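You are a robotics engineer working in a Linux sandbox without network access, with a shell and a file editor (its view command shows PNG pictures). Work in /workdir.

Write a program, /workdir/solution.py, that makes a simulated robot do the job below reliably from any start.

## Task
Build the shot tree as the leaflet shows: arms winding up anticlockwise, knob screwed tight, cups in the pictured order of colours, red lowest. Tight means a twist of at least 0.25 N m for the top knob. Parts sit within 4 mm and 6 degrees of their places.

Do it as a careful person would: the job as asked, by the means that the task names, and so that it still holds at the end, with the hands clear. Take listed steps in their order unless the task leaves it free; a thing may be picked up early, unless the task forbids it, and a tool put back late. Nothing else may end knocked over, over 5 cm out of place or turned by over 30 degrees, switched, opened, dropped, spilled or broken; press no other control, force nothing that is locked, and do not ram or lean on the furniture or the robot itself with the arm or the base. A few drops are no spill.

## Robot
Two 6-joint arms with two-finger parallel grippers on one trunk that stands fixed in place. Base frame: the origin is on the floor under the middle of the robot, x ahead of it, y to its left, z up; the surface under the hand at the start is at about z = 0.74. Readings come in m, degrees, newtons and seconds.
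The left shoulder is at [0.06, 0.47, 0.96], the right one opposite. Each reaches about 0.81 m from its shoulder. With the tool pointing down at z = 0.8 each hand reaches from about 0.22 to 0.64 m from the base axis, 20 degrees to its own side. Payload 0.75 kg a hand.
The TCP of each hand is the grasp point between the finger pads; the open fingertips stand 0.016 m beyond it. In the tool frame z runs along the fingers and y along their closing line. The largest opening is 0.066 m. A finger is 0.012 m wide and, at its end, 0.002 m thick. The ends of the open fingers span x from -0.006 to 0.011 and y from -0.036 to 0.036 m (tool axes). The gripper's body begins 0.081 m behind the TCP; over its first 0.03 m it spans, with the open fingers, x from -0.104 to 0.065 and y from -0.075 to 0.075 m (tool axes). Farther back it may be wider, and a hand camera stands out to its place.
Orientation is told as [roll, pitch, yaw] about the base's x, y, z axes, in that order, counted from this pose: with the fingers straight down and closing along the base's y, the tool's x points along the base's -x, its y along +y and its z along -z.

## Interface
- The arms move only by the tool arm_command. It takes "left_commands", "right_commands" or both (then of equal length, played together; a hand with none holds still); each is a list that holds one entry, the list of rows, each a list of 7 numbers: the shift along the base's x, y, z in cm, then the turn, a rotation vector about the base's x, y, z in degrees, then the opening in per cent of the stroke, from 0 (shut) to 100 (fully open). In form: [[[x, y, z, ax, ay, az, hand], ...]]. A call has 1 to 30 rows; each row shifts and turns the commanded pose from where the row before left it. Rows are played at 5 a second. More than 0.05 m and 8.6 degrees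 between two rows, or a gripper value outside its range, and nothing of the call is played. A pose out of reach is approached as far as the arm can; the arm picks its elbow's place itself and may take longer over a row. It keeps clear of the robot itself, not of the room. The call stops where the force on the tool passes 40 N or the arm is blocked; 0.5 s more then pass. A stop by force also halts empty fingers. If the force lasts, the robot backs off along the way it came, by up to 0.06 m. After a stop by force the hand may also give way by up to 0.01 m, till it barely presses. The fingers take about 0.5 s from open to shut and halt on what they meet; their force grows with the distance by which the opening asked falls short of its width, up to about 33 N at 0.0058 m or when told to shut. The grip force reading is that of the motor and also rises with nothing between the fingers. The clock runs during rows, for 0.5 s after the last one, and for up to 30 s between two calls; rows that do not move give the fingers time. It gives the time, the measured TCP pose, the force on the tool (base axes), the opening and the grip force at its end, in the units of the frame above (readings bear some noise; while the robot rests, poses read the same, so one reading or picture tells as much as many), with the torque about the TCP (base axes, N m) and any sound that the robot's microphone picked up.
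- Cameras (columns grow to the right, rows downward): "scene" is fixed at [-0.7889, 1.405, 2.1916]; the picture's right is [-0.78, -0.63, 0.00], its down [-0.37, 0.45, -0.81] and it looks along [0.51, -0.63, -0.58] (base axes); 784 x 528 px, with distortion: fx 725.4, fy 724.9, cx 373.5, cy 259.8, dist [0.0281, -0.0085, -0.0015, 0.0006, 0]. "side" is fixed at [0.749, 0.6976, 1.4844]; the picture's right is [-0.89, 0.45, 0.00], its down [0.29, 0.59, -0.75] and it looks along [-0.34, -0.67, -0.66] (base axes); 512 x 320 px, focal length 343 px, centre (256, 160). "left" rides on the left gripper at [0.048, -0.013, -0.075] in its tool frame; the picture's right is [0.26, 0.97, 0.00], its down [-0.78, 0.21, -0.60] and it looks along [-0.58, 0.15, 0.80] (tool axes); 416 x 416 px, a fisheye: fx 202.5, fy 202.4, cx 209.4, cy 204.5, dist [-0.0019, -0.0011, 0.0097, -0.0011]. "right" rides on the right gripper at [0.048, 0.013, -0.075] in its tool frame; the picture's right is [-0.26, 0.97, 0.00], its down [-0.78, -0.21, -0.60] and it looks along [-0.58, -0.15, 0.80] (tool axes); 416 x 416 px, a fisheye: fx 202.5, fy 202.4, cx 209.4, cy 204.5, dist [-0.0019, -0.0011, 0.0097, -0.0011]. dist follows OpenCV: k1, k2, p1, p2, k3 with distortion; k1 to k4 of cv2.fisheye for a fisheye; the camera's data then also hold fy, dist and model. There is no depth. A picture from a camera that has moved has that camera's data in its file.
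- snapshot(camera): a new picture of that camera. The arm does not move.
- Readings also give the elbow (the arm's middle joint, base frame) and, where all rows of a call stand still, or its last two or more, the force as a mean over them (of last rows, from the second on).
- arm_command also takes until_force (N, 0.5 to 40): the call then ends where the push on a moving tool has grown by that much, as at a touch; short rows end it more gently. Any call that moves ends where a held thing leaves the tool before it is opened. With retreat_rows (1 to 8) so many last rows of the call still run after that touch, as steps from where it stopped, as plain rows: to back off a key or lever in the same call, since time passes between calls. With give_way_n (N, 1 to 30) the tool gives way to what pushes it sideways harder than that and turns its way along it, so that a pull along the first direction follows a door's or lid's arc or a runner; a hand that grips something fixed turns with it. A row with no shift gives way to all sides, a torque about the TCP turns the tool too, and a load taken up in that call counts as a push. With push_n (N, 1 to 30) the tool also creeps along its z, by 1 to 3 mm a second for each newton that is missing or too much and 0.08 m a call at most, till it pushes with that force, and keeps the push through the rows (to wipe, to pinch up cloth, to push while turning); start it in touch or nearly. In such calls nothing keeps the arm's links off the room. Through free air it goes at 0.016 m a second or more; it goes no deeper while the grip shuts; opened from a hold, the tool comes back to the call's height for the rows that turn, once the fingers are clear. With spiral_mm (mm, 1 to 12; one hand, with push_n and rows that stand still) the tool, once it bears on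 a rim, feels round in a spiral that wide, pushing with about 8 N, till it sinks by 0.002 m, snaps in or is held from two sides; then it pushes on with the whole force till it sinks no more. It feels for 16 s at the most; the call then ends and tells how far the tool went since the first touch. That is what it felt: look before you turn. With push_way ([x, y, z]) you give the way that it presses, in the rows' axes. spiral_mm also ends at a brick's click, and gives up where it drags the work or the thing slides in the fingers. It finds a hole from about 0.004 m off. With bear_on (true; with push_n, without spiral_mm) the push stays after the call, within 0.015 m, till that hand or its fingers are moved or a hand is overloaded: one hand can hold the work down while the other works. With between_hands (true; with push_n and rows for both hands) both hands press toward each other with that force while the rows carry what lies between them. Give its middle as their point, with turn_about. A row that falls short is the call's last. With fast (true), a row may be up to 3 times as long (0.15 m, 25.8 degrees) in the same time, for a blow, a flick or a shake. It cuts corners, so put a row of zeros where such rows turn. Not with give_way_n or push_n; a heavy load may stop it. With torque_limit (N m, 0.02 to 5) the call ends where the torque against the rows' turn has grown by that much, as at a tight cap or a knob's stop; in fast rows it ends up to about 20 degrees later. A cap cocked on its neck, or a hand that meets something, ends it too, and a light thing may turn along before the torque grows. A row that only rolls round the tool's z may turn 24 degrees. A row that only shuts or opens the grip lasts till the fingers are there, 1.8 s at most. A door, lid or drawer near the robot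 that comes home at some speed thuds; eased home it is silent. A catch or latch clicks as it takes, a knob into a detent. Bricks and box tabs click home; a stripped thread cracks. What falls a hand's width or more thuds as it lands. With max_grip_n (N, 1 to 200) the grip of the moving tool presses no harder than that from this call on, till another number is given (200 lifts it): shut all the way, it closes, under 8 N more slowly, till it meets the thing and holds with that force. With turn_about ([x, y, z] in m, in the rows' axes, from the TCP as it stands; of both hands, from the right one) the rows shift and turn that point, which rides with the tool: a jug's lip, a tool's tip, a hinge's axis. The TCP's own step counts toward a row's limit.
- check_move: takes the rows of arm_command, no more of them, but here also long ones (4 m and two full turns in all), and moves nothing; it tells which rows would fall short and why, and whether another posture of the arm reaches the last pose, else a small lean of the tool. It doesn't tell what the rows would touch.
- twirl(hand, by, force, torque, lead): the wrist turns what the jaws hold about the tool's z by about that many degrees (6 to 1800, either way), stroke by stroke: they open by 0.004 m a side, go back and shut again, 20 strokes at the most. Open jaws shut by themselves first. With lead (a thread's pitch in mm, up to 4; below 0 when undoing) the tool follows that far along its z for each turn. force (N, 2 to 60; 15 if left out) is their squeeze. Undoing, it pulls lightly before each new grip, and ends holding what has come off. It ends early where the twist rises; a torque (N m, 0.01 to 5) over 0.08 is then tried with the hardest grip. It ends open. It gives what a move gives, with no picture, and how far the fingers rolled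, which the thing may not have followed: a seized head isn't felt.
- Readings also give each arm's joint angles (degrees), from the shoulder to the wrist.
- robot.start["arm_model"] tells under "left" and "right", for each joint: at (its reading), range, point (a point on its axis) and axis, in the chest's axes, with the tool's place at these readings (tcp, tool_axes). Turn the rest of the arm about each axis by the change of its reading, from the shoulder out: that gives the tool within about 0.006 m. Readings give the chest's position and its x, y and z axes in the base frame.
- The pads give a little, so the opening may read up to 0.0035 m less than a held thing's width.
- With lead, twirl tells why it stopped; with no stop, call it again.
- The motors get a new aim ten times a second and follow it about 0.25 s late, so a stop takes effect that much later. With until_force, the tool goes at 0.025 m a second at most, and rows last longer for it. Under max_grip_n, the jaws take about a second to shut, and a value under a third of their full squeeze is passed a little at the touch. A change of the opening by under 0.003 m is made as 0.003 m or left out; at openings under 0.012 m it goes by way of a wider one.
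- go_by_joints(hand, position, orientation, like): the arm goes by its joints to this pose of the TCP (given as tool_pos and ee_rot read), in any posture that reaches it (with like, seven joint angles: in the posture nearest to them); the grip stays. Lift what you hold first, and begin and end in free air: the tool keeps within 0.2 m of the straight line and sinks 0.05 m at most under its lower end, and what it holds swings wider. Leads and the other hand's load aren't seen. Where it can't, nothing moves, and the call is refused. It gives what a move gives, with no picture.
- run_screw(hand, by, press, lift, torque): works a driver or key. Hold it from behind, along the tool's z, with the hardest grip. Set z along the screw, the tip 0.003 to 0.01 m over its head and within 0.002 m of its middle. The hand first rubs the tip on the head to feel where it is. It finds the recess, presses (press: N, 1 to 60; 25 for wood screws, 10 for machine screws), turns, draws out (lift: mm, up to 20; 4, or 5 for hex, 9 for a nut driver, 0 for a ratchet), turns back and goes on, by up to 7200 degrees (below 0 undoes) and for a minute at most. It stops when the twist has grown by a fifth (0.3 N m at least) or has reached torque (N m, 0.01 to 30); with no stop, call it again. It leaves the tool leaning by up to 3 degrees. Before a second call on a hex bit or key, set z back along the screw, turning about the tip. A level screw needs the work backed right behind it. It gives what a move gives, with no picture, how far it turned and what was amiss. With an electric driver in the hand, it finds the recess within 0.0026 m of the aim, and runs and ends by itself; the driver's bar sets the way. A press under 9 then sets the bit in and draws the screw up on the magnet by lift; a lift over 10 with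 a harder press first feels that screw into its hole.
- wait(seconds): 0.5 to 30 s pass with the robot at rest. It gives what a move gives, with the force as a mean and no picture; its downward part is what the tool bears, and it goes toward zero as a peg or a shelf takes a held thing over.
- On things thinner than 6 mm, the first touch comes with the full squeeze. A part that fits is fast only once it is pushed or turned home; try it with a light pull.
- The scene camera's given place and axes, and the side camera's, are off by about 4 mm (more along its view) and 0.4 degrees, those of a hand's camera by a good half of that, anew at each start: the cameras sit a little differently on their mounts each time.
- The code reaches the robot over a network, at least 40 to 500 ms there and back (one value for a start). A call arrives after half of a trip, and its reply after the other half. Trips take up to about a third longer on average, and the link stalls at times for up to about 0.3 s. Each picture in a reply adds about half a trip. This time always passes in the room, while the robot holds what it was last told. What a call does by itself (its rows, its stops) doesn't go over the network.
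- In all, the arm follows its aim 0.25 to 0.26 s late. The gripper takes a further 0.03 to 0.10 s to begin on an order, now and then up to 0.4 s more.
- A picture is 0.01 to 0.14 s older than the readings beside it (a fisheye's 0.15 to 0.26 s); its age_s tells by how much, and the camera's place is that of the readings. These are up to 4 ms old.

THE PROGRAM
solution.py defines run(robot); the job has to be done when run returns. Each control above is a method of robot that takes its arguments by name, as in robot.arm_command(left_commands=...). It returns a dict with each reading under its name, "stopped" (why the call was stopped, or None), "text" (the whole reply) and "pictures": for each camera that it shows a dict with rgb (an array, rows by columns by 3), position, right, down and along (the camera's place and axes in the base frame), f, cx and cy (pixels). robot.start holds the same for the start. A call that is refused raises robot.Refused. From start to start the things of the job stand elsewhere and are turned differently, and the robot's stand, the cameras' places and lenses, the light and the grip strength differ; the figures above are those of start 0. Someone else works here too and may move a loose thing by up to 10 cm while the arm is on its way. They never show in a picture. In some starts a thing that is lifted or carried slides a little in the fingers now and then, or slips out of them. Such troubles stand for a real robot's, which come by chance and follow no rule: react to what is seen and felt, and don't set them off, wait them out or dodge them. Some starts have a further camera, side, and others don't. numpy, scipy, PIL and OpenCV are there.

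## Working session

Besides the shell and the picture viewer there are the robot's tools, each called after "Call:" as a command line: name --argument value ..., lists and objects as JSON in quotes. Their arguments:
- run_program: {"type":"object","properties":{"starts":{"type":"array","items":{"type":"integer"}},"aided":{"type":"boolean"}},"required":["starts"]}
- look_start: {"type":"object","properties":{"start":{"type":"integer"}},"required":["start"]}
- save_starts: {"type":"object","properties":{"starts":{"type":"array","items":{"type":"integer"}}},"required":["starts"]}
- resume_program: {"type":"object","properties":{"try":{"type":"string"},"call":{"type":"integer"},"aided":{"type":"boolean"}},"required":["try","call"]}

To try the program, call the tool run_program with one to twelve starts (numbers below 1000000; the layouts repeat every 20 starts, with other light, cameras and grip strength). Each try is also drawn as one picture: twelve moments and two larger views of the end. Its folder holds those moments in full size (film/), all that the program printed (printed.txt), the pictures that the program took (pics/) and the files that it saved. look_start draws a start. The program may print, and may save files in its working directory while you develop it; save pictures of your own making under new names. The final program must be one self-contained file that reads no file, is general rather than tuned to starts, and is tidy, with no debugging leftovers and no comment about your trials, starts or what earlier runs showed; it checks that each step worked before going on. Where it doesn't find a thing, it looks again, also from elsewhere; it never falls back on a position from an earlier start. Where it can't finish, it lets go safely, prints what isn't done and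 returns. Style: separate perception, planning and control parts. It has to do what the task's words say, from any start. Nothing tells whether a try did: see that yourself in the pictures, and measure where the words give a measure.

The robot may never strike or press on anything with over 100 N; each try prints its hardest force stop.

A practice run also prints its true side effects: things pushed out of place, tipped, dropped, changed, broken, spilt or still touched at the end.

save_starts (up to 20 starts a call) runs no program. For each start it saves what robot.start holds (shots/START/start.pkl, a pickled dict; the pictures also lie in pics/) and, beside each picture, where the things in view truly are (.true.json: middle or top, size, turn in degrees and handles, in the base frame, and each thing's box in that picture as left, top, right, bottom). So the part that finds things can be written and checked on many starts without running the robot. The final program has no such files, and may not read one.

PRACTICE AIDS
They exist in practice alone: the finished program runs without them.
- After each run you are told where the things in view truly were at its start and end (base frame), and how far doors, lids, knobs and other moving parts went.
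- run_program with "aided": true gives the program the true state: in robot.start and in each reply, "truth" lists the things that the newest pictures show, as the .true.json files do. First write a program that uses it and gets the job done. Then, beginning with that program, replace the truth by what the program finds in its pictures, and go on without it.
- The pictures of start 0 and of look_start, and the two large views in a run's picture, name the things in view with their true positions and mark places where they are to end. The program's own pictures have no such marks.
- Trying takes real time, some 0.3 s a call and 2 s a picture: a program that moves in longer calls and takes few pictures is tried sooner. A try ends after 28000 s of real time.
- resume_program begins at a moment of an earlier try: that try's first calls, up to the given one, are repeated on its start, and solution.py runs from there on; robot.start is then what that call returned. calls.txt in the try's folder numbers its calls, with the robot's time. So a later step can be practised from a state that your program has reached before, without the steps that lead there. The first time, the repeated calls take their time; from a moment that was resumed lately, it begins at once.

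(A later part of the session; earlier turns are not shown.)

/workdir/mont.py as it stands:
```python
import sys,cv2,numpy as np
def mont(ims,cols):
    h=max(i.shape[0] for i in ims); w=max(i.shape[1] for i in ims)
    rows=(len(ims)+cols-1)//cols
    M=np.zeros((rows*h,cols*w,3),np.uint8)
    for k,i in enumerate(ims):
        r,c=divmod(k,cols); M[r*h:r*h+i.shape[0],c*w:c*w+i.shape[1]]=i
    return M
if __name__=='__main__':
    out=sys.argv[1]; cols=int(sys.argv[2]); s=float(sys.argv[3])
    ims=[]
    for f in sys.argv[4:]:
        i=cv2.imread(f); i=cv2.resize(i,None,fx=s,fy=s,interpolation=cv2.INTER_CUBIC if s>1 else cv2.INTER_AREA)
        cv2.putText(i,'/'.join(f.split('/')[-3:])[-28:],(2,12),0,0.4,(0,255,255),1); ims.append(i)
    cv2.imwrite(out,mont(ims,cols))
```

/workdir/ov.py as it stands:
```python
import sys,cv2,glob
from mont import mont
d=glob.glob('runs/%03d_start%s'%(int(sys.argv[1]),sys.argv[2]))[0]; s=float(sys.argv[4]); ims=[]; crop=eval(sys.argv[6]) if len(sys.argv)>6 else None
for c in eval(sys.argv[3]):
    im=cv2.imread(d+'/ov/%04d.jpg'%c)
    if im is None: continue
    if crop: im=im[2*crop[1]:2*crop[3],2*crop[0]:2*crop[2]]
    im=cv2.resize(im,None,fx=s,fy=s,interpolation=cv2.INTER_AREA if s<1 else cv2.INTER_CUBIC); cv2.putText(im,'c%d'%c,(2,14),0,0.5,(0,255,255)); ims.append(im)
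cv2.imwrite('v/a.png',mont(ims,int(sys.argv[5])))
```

```bash
cd /workdir && for s in 208 214 216 207; do echo == $s; grep "stroke\|twists\|knob at\| arc " runs/029_start$s/out.txt | cut -c1-200 | awk '/knob at/{printf "   -> %s\n", $0; next} {printf "%s", $0}' | sed 's/knob at//; s/  */ /g' | cut -c1-210 | tail -14; done
```

```text
== 208
c362 stroke None [1.2 1.8 1.8] 0.0136 0.0359 -> c365 206.2429 tree [462.03 -8.49] 179.8324
c367 stroke None [ 0.8 1.8 -0.1] 0.1055 0.0351 -> c370 205.8658 tree [462.17 -8.54] 179.9793
c372 stroke None [ 2.2 1.8 -3.9] -0.0227 0.0359 -> c375 205.266 tree [462.1 -8.59] 179.855
c377 stroke None [0.4 1.3 0.1] 0.1845 0.0359 -> c386 205.0666 tree [462.06 -8.58] -179.9568
c388 stroke None [ 0.3 -0.6 -5.1] 0.0059 0.0351 -> c397 205.0218 tree [462.13 -8.59] -179.915
c399 stroke None [ 0. 0.2 -2.8] 0.0225 0.0359 -> c402 204.6685 tree [462.07 -8.49] -179.8976
c404 stroke None [ 1.5 -1.4 -2.7] 0.121 0.0359 -> c409 204.5039 tree [462.11 -8.53] -179.8714
c411 stroke None [-0.9 1.5 1.2] 0.2477 0.0351 -> c416 204.1806 tree [462.13 -8.71] -179.8907
c432 twists [-0.02 0. 0.01 0.09 0.16 0.17 0.21 0.2 0.13 0.22 0.19 0.2 0.16 0.2 0.17] 105.0 1.3058 -> c435 203.7257 tree [462.2 -8.66] -179.9161
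c450 twists [0.14 0.17 0.18 0.19 0.24 0.03 0.03 0.03 0.05 0.02 0.03 0.22 0.17 0.11] 102.0 0.9764 -> c459 203.2981 tree [462.04 -8.31] -179.7665
c473 twists [-0.11 -0.06 0.01 -0.01 0.13 0.11 0.14 0.1 0.16 0.18 0.12 0.17 0.12] 104.0 1.4425 -> c478 202.8489 tree [462.04 -8.22] -179.8944
c496 twists [0.08 0.23 0.05 0.24 0.21 0.21 0.15 0.17 0.21 0.03 0.19 0.22 0.18 0.22 0.15 0.14 0.2 ] 101.0 0.9041 -> c503 202.3104 tree [462.04 -7.99] -179.8445
c520 twists [-0.11 0.06 0.08 -0.01 0.22 0.16 0.19 0.22 0.22 0.23 0.18 0.18 0.18 0.22 0.14 0.27] 103.0 1.3166 -> c527 201.985 tree [462.05 -7.91] -179.9924
c542 twists [0.03 0.05 0.17 0.23 0.2 0.2 0.06 0.24 0.31 0.29 0.31 0.34 0.45 0.48] 67.0 1.4643 -> c545 201.7769 tree [462.26 -7.81] 179.7738
== 214
c383 stroke None [-4.3 3. -0.1] 0.061 0.0358 -> c386 206.6501 tree [467.82 -5.49] 90.806
c388 stroke None [-9.1 7.2 -0.3] -0.0166 0.0358 -> c393 206.3128 tree [467.91 -5.4 ] 90.847
c395 stroke None [-7.9 4.7 -0.2] 0.1115 0.0351 -> c400 205.8375 tree [467.97 -5.26] 90.9092
c402 stroke None [ 6.4 -4. 5.5] 0.1348 0.0358 -> c409 205.4904 tree [467.99 -5.38] 90.9609
c411 stroke None [ 4.1 -2.1 3.8] 0.2129 0.036 -> c420 205.2809 tree [467.81 -5.51] 90.7564
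c443 twists [0.05 0.3 0.19 0.28 0.28 0.2 0.28 0.3 0.2 0.29 0.27 0.25 0.29 0.17 0.23 0.21 0.32 0.29 0.2 0.15 0.16 0.12] 106.0 1.5658 -> c446 204.9964 tree [467.93 -5.52] 90.7433
c464 twists [0.02 0.09 0.26 0.16 0.12 0.22 0.07 0.21 0.2 0.27 0.28 0.19 0.28 0.2 0.08 0.14 0.17] 106.0 1.9671 -> c467 204.7242 tree [468.14 -5.66] 90.6746
c490 twists [-0. 0.13 0.21 0.29 0.15 0.2 0.16 0.21 0.23 0.25 0.21 0.22 0.19 0.27 0.24 0.24 0.32 0.27 0.21 0.14 0.24 0.22] 101.0 2.1493 -> c499 204.3307 tree [468.85 -6.01] 90.411
c515 twists [-0. 0.14 0.14 0.2 -0.01 0.07 0.07 0.24 0.12 0.16 0.1 0.2 0.17 0.14 0.22] 105.0 1.5143 -> c522 203.8524 tree [469.1 -6.19] 90.4046
c538 twists [-0.03 0.09 0.2 0.27 0.13 0.03 0.18 0.18 0.21 0.17 0.26 0.24 0.19 0.09 0.02] 100.0 1.3039 -> c545 203.3846 tree [469.18 -6.4 ] 90.3653
c547 stroke None [-4.7 3.4 0.5] 0.0295 0.0356 -> c554 203.0203 tree [469.31 -6.58] 90.4981
c556 stroke None [-2.2 2.5 0.6] 0.1098 0.036 -> c563 202.4892 tree [469.53 -6.52] 90.6003
c565 stroke None [-4.8 2. -0.4] 0.2255 0.0351 -> c572 201.9833 tree [469.7 -6.49] 90.6353
c590 twists [-0.08 0.01 0.1 0.22 0.06 0.03 0.11 0.21 0.27 0.31 0.27 0.14 0.36 0.37 0.28 0.35 0.36] 91.0 1.157 -> c593 201.7061 tree [469.65 -6.57] 90.4424
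== 216
c452 twists [0.08 0.06 0.06 0.06 0.1 0.1 0.15 0.08 0.09 0.08 0.12 0.14 0.12] 104.0 0.7175 -> c457 205.89 tree [ 473.06 -109.56] 135.1554
c471 twists [0.02 0.12 0.07 0.08 0.12 0.16 0.11 0.1 0.12 0.11 0.16 0.16 0.16] 104.0 0.7665 -> c474 205.5164 tree [ 473.11 -109.53] 135.1531
c488 twists [-0.06 -0.02 0.1 0.07 0.11 0.13 0.11 0.12 0.03 0.1 0.09 0.11 0.1 ] 104.0 0.9396 -> c495 205.17 tree [ 473.27 -109.44] 135.2202
c510 twists [ 0.04 0.06 0.08 0.19 0.1 0.13 0.11 -0.02 0.09 0.25 0.1 0.07 0.05 0.15] 107.0 0.6803 -> c515 204.9133 tree [ 473.17 -109.54] 135.2445
c517 stroke None [-0.6 0.1 -0.1] 0.0775 0.0361 -> c522 204.646 tree [ 473.08 -109.51] 135.2673
c524 stroke None [3.7 4.3 0.8] 0.1147 0.0353 -> c527 204.3057 tree [ 473.19 -109.46] 135.2773
c529 stroke None [-1.1 0.4 -0.8] 0.1318 0.035 -> c532 203.8699 tree [ 473.24 -109.48] 135.2536
c534 stroke None [ 0.6 -1.5 -0.2] 0.1038 0.0357 -> c541 203.4656 tree [ 473.38 -109.4 ] 135.166
c543 stroke None [-0.6 -0.1 -0.5] 0.0772 0.0357 -> c546 203.1205 tree [ 473.39 -109.41] 135.1868
c548 stroke None [4.3 3.4 2.5] 0.1299 0.035 -> c551 202.7231 tree [ 473.41 -109.35] 135.1936
c553 stroke None [-1.8 -0.8 -0.6] 0.0634 0.0357 -> c556 202.4392 tree [ 473.59 -109.39] 135.149
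c558 stroke None [2.9 1.7 1.2] 0.0591 0.0361 -> c561 201.9088 tree [ 473.73 -109.3 ] 135.0939
c563 stroke stopped in row 16 (right hand): the torque grew by the amount asked; the commanded pose is now the measured one [-0.5 0.2 2.6] -0.2601 0.0353 -> c572 201.559 tree [ 473.75 -109.1 ] 135.1859
c581 twists [0.42 0.38 0.3 0.23 0.1 0.19 0.51 0.45] 39.0 3.7578 -> c584 201.3839 tree [ 473.8 -109.09] 135.0317
== 207
c359 stroke None [ 3.6 3. -0.3] 0.093 0.0352 -> c364 205.6134 tree [ 478.82 -115.58] 130.3869
c366 stroke None [-1.1 -1.2 0. ] 0.0372 0.036 -> c369 205.2582 tree [ 478.87 -115.69] 130.3431
c371 stroke None [2.9 1.8 0.8] 0.0192 0.0362 -> c374 204.9233 tree [ 478.9 -115.61] 130.3234
c376 stroke None [2.4 1.5 4.4] 0.0337 0.0352 -> c379 204.6677 tree [ 478.86 -115.61] 130.2925
c381 stroke None [-3. -4. 0.] 0.023 0.036 -> c384 204.4138 tree [ 478.9 -115.6] 130.2437
c386 stroke None [2.4 3.7 6.7] 0.0137 0.0362 -> c393 204.0122 tree [ 478.84 -115.39] 130.1154
c395 stroke None [ 5.3 3.1 -0.1] 0.0916 0.0352 -> c400 203.6073 tree [ 478.82 -115.24] 129.9468
c402 stroke None [-2.1 -2.2 -1.6] -0.0159 0.036 -> c405 203.2205 tree [ 478.78 -115.44] 129.8897
c407 stroke None [-1.8 -2.4 -0.5] 0.0949 0.0362 -> c412 202.7413 tree [ 478.78 -115.32] 129.7532
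c414 stroke None [ 3.4 3.1 -0.5] 0.0081 0.0352 -> c417 202.2208 tree [ 478.8 -115.28] 129.6668
c419 stroke None [-0.4 -1.3 0.8] 0.1235 0.0357 -> c422 201.6545 tree [ 478.68 -115.31] 129.6557
c424 stroke None [-0.2 -0.7 -0.2] 0.1942 0.0352 -> c427 201.3223 tree [ 478.68 -115.35] 129.4878
c429 stroke stopped in row 8 (right hand): the torque grew by the amount asked; the commanded pose is now the measured one [-1.2 0.5 -0.1] -0.2907 0.0352 -> c438 201.2703 tree [ 478.5 -114.53] 129.4707
c455 twists [ 0.25 0.23 0.17 -0.01 0.33 0.34 0.34 0.38 0.35 0.25 0.21 0.18 0.09 0.35 0.46 0.42] 73.0 0.3559 -> c458 201.0778 tree [ 478.67 -114.82] 129.1601
```

```bash
cd /workdir && awk '/c157 =====/{f=1} /c187 =====/{f=0} f' runs/029_start207/out.txt | cut -c1-220; sed -n 305,325p runs/029_start208/out.txt | cut -c1-200; sed -n 288,312p runs/029_start202/out.txt | cut -c1-200;  python3 ov.py 29 207 "[175,177,179,181,183,185]" 0.7 3
```

```text
c157 ===== arm 6 on the post
c157 reach arm left tilt 42 top az -45 cost 2.6
   travel c158 r [-0.2  -0.03 -0.16  0.17  0.09 -0.39]
   travel c159 l [ 0.06 -0.08  0.12 -0.26  0.05  0.34]
   look c160  n 5
   path c161 l at [506.28 269.77  17.48] err [ 0.03 -1.21  0.27] [-0.02 -0.01 -0.04] F [ 3.4 -2.4 -0.9] T [0.14 0.02 0.09] w 53.0
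   look c162  n 5
   align [1.03 0.33 0.05]
   grip 0.0355 0.036
   path c164 l at [504.61 270.6   67.9 ] err [-1.36  0.62 -3.97] [0.05 0.26 0.11] F [ 1.4 -1.5 -2.3] T [0.07 0.03 0.05] w 35.5
c164 thread 5
   look c165 arm*:0.88/0.82/0 n 5
   travel c166 l [ 0.03 -0.39  0.12 -0.14  0.33 -0.32]
   look c167 tre:0.32/0.91/0 arm*:0.88/0.75/0 n 10
   path c168 l at [ 465.94 -109.68  220.68] err [ 0.93  0.47 -0.1 ] [ 0.04 -0.14  0.09] F [-0.9  1.4 -1.3] T [-0.11  0.   -0.04] w 35.5
   look c169 tre:0.30/0.89/0 arm*:0.88/0.73/0 n 10
   align [0.99 0.12 0.19]
   path c170 l at [ 463.78 -111.13  218.53] err [-1.27 -0.89 -2.18] [-0.16  0.21 -0.28] F [ 4.4 -5.6  0.2] T [0.13 0.1  0.04] w 35.5
   look c171 tre:0.27/0.83/0 arm*:0.88/0.73/0 n 10
   align [1.36 2.29 0.41]
   path c172 l at [ 465.77 -109.81  222.12] err [0.73 0.48 1.37] [ 0.11 -0.17  0.04] F [-0.5  0.1 -0.9] T [0.04 0.06 0.  ] w 35.5
   look c173 tre:0.31/0.85/0 arm*:0.88/0.71/0 n 10
   align [0.95 1.41 0.25]
   path c174 l at [ 465.65 -110.11  220.64] err [ 0.61  0.23 -0.06] [-0.07  0.05  0.14] F [ 3.  -5.6  0.7] T [0.14 0.11 0.02] w 35.5
   look c175 tre:0.30/0.87/0 arm*:0.88/0.73/0 n 10
   align [0.53 0.14 0.17]
   path c176 l at [ 465.46 -110.43  206.49] err [ 0.39 -0.13  0.78] [-0.26  0.12  0.04] F [-0.4  0.5 -7.6] T [-0.07  0.03  0.02] w 35.5
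   look c177 tre:0.16/1.00/1 arm*:0.78/0.74/1 n 10
c177 threaded? 0 [ -0.36   0.6  189.14   4.62   4.78  -0.29]
   path c178 l at [ 469.77 -114.34  199.51] err [ 4.88 -4.61 46.11] [-3.5  -2.43 -0.03] F [-8.9 14.7 16.4] T [-0.19 -0.18  0.07] w 35.5
   look c179 tre:0.33/0.81/0 arm*:0.73/0.71/11 n 11
c179 seat 0.0511
   path c180 l at [ 473.71 -119.75  196.37] err [ 5.31 -5.73 51.17] [-3.48 -2.83 -0.15] F [-8.7 12.2 19.3] T [-0.17 -0.18  0.11] w 35.5
   look c181 tre:0.37/0.71/12 arm:0.27/0.51/1 arm*:0.72/0.74/7 n 11
c181 seat 0.0498
   path c182 l at [ 475.27 -119.98  190.28] err [ 5.37 -4.55 51.75] [-3.64 -3.31  0.25] F [-6.7  9.7 14.5] T [-0.21 -0.27  0.04] w 35.7
   look c183 tre:0.39/0.86/19 arm:0.33/0.48/1 arm*:0.74/0.73/6 n 8
c183 seat 0.0483
   path c184 l at [ 476.69 -120.71  182.51] err [ 5.47 -3.98 52.32] [-4.02 -3.48  0.42] F [-8.3 12.8 14.8] T [-0.2  -0.31  0.18] w 36.0
   look c185 arm:0.19/0.36/2 tre:0.31/0.60/17 arm:0.23/0.58/1 arm:0.28/0.59/3 arm:0.44/0.55/0 arm*:0.64/0.15/1 n 7
c185 seat 0.0439
   path c187 l at [ 477.24 -123.69  287.41] err [ 3.43 -2.69 27.51] [-1.82 -2.01  0.26] F [ 0.6 -1.1 -0.4] T [0.01 0.08 0.  ] w 53.0
c187 released at 0.1375 False
   look c250 arm:0.60/0.59/1 arm:1.00/0.57/0 tre:0.19/0.82/3 n 11
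   align [0.45 0.95 0.09]
   grip 0.0351 0.036
   path c252 r at [ 460.41 -132.16   79.05] err [-0.27 -1.8  -5.91] [-0.59  0.53 -0.21] F [ 0.9  0.4 -2.9] T [-0.03  0.02 -0.04] w 35.1
c252 put down arm right [ 0.39 -0.42  0.  ]
   look c253 arm*:0.60/0.97/0 n 8
c253 TROUBLE no free way for the right arm
Setback: no free way for the right arm
   path c254 r at [ 453.7  -136.14   91.83] err [ -6.48  -4.05 -26.68] [-1.96  2.33  0.44] F [  2.4   2.  -14.6] T [-0.2  -0.16 -0.05] w 35.1
   look c255 arm:0.51/0.33/3 arm:0.88/0.52/4 red:0.22/0.59/0 arm*:0.58/0.98/0 n 10
c255 put down arm right [ 0.45 -0.2   0.  ]
   look c256 arm:0.53/0.35/2 arm:0.92/0.50/2 red:0.22/0.59/0 arm*:0.57/0.98/0 n 9
   travel c257 r [-0.4  -1.08 -0.44  1.42  0.93 -0.54]
   look c258 arm*:0.68/1.00/1 n 8
   path c259 r at [ 449.01 -200.25   43.92] err [1.25 1.6  9.65] [ 0.96 -0.18  0.2 ] F [-1.7 -0.7 -1.6] T [ 0.02  0.09 -0.02] w 35.1
   look c260 tre:0.16/0.93/1 arm*:0.68/1.00/0 n 9
   path c261 r at [ 448.26 -201.8    32.83] err [ 0.56 -0.03  3.66] [ 0.38 -0.15 -0.14] F [ 0.4  0.2 -0.5] T [-0.06  0.02  0.03] w 35.1
   path c263 r at [ 449.36 -200.65   92.25] err [1.02 0.85 4.1 ] [ 0.28 -0.38  0.06] F [ 2.7  2.  -0.3] T [-0.04  0.1   0.06] w 52.3
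   look c264 arm:0.23/0.50/0 tre:0.26/0.91/2 n 12
c264 ===== arm 8 on the post
c264 reach arm right tilt 30 top az -45 cost 0.7
c252 seat 0.0013
   path c254 l at [473.85   2.22 252.58] err [ 0.12 -0.14  1.63] [-0.17 -0.1  -0.08] F [ 2.9 -3.6  0. ] T [ 0.12  0.03 -0.03] w 52.5
c254 released at 0.1375 True
c254 straight? 0 -0.045 0.4364
c254 straight? 1 0.6623 0.4503
c254 straight? 2 0.0 2.2091
c254 straight? 3 0.2283 0.4407
c254 straight? 4 0.115 0.4285
c254 straight? 5 -0.0 2.0396
c254 ===== arm 7 on the post
c254 relay inf 0.6773
c254 reach arm left tilt 15 below az 0 cost 0.0
   travel c255 l [-0.11 -0.34 -0.06 -0.03  0.42 -0.07]
   look c256  n 6
   path c257 l at [407.3  198.79  23.44] err [ 0.45 -0.42 -0.2 ] [-0.17 -0.07 -0.2 ] F [-0.7  0.1 -0.7] T [-0.12 -0.08 -0.04] w 52.5
   look c258 arm:0.99/0.05/0 n 5 LOST arm
   align [0.55 0.35 0.29]
c258 TROUBLE cannot get the fingers round the arm
Setback: cannot get the fingers round the arm
   path c259 l at [407.27 199.27  62.82] err [ 0.1   0.44 -0.47] [-0.09 -0.1   0.  ] F [ 2.7 -2.6 -0.4] T [0.05 0.08 0.02] w 52.5
c259 search arm
   travel c260 l [ 0.01  0.2  -0.48 -0.08  0.33 -0.12]
   look c261  n 2 LOST arm
   travel c262 l [ 0.07  0.2  -0.13 -0.12  0.25  0.04]
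   look c263 arm:0.22/0.31/0 tre:0.18/1.00/4 n 13 LOST arm
```

View /workdir/v/a.png

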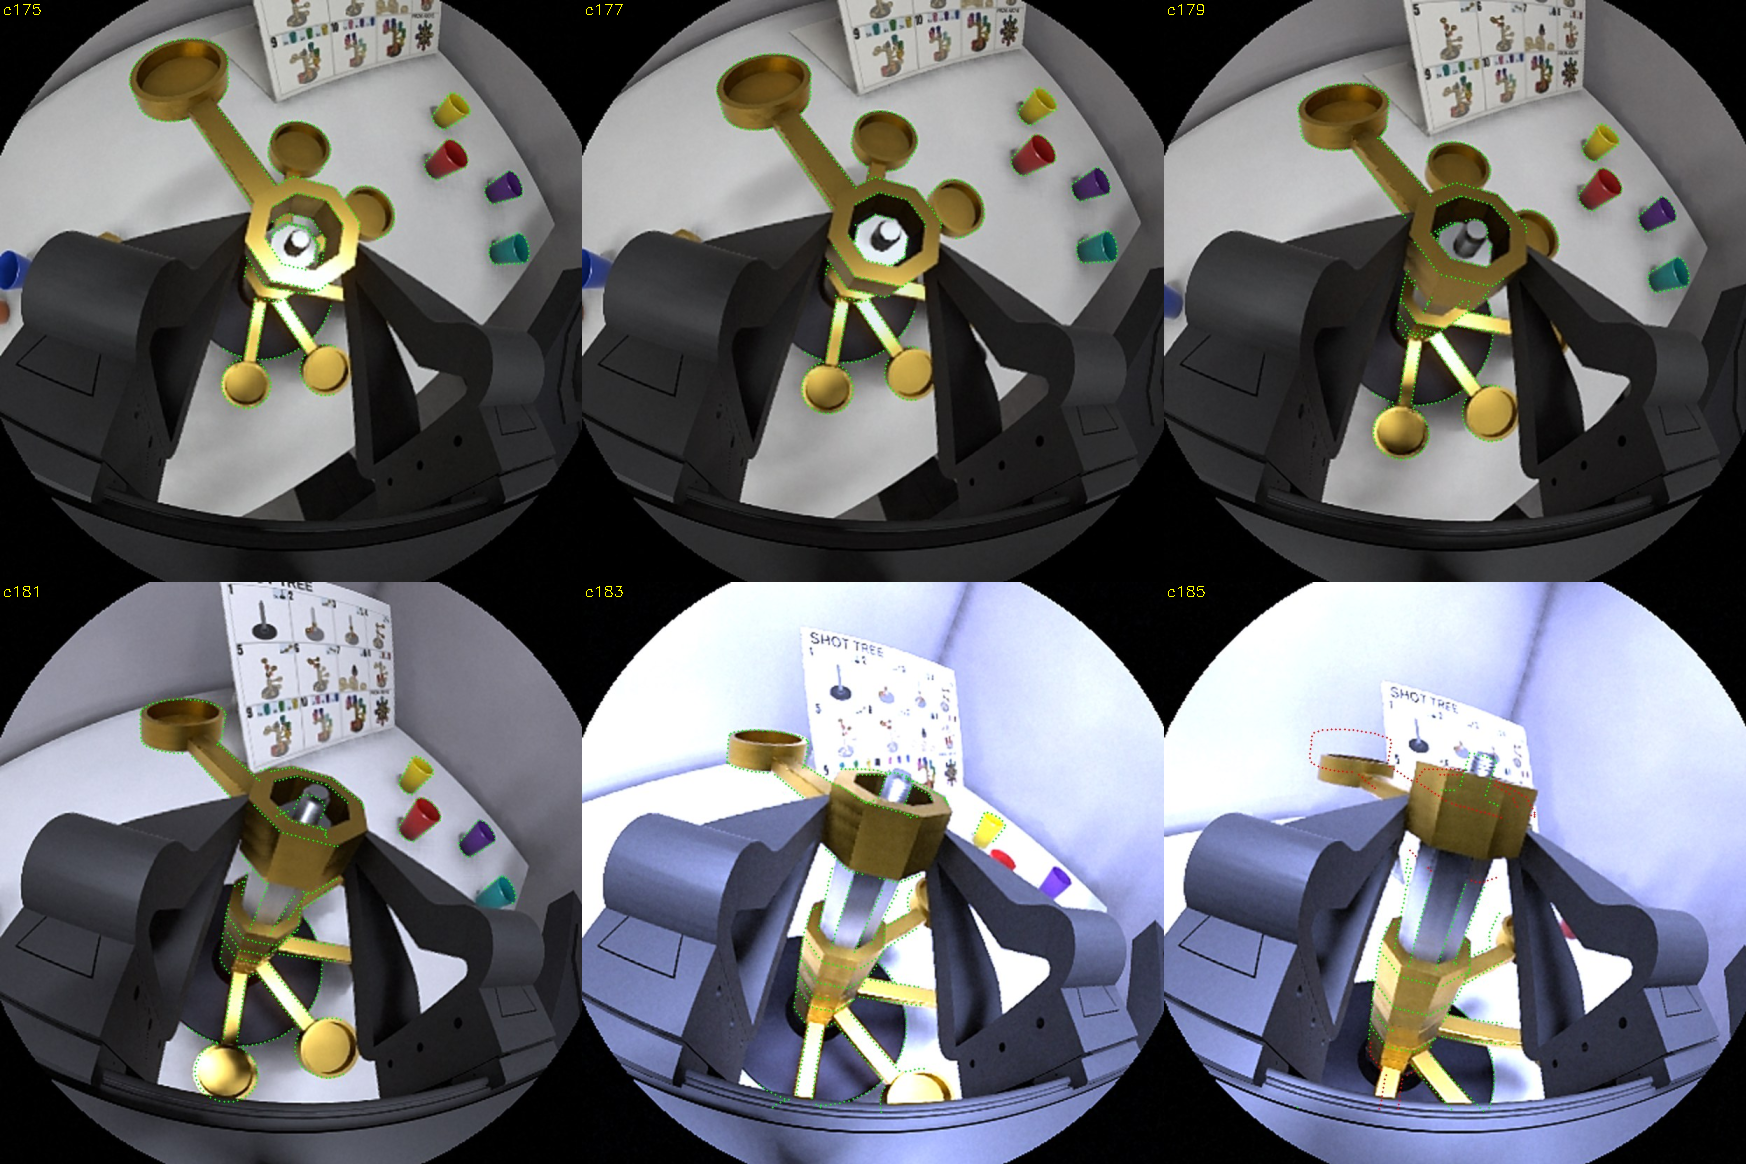

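```bash
cd /workdir && sed -n 292,305p runs/029_start208/out.txt | cut -c1-200; python3 ov.py 29 208 "[248,250,253,255,256,258]" 0.6 3; cp v/a.png v/b.png;  python3 ov.py 29 202 "[256,258,261,263]" 0.6 4; sed -n 312,330p runs/029_start202/out.txt | cut -c1-250; sed -n 8,24p runs/029_start204/out.txt | cut -c1-250
```

```text
c239 reach arm right tilt 25 below az 90 cost 3.8
   travel c241 r [ 0.02 -0.37 -0.06 -0.5   0.76  0.44]
   look c242 tre:0.23/0.85/1 n 12
   path c243 r at [ 459.91 -130.34   33.5 ] err [-0.39 -0.14  4.47] [ 0.07 -0.12  0.25] F [-0.8 -1.3 -0.6] T [-0.01 -0.16 -0.02] w 52.3
   look c244 tre:0.19/0.84/2 n 10
   align [0.16 4.18 0.29]
   path c245 r at [ 461.53 -129.97   31.18] err [1.24 0.22 2.15] [-0.02 -0.18 -0.08] F [ 1.4  0.7 -0.4] T [ 0.01 -0.01 -0.07] w 52.3
   look c246 tre:0.19/0.89/3 n 10
   align [1.17 2.17 0.19]
   path c247 r at [ 458.8  -130.64   29.64] err [-1.49 -0.44  0.62] [-0.02  0.18  0.18] F [-2.1 -1.  -0.7] T [ 0.   -0.11 -0.03] w 52.3
   look c248 tre:0.19/0.82/2 n 11
   align [1.54 0.62 0.22]
   path c249 r at [ 460.75 -130.25   29.81] err [ 0.47 -0.05  0.8 ] [-0.09 -0.11  0.02] F [-3.1 -2.6 -1.1] T [ 0.07 -0.12 -0.05] w 52.3
   look c250 arm:0.60/0.59/1 arm:1.00/0.57/0 tre:0.19/0.82/3 n 11
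   look c263 arm:0.22/0.31/0 tre:0.18/1.00/4 n 13 LOST arm
   again arm [((np.float64(1.3257490297631613), np.float64(0.9841269841269842), 0), array([ 0.4 ,  0.27, -0.  ])), ((np.float64(0.6303749938805898), np.float64(0.39583333333333337), 0), array([ 0.5,  0.3, -0. ])), ((np.float64(0.9980245857745751), np
c263 ===== arm 7 on the post
c263 reach arm left tilt 34 top az 0 cost 0.7
   travel c265 l [-0.02  0.14 -0.21 -0.01  0.48  0.05]
   look c266  n 7
   path c267 l at [401.35 262.1   19.84] err [-0.47  0.53  1.11] [-0.03  0.2  -0.02] F [ 0.2 -0.9 -1.5] T [0.04 0.03 0.02] w 53.0
   look c268  n 4
   align [0.74 0.83 0.23]
   grip 0.0354 0.036
   path c270 l at [400.3  262.19  73.09] err [-0.95  0.18 -1.49] [-0.08 -0.01  0.16] F [ 3.3 -2.9 -2.3] T [0.02 0.07 0.03] w 35.4
c270 thread 6
   look c271 arm*:0.85/0.99/0 n 5
   travel c272 l [ 0.08  0.43 -0.55 -0.27  0.09  0.16]
   look c273 tre:0.30/0.98/0 arm*:0.85/0.78/1 n 10
   path c274 l at [465.67  -7.73 221.46] err [ 1.4  -0.33 -1.88] [ 0.11 -0.04  0.07] F [ 1.5 -4.4 -0.3] T [0.02 0.11 0.06] w 35.4
   look c275 tre:0.33/0.94/0 arm*:0.85/0.77/0 n 10
   align [1.43 2.03 0.31]
   path c276 l at [464.76  -8.9  219.65] err [ 0.4  -1.5  -3.66] [ 0.11  0.24 -0.18] F [ 4.1 -6.3  0.4] T [0.12 0.05 0.06] w 35.4
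c42 tree [419.72 -63.85] 89.1694
c42 ===== arm 1 on the post
c42 reach arm right tilt 15 below az -135 cost 0.0
   travel c43 l [ 0.28  0.2  -0.24 -0.18  0.44  0.47]
   travel c44 r [ 0.15  0.13 -0.09 -0.07  0.05  0.22]
   look c45 tre:0.67/0.95/3 arm:0.80/0.03/0 n 6 LOST arm
c45 TROUBLE the arm is not where it was
Setback: the arm is not where it was
c45 search arm
   travel c46 r [-0.07 -0.07  0.12 -0.25  0.15  0.12]
   look c47 tre:0.85/0.93/0 n 5 LOST arm
   travel c48 r [-0.03 -0.05  0.06  0.09  0.1  -0.12]
   look c49 tre:0.88/0.90/2 pin:0.71/0.53/0 n 12 LOST arm
   again arm [((np.float64(1.2555289755025707), np.float64(0.9114039073148569), 0), array([ 0.28, -0.16, -0.  ])), ((np.float64(0.519919648502969), np.float64(0.267490187023782), 0), array([ 0.31, -0.02,  0.  ])), ((np.float64(1.0340054220130257), np
c49 ===== arm 1 on the post
c49 reach arm left tilt 34 top az 180 cost 0.5
   travel c50 r [ 0.09  0.31 -0.15 -0.01  0.13  0.09]
```

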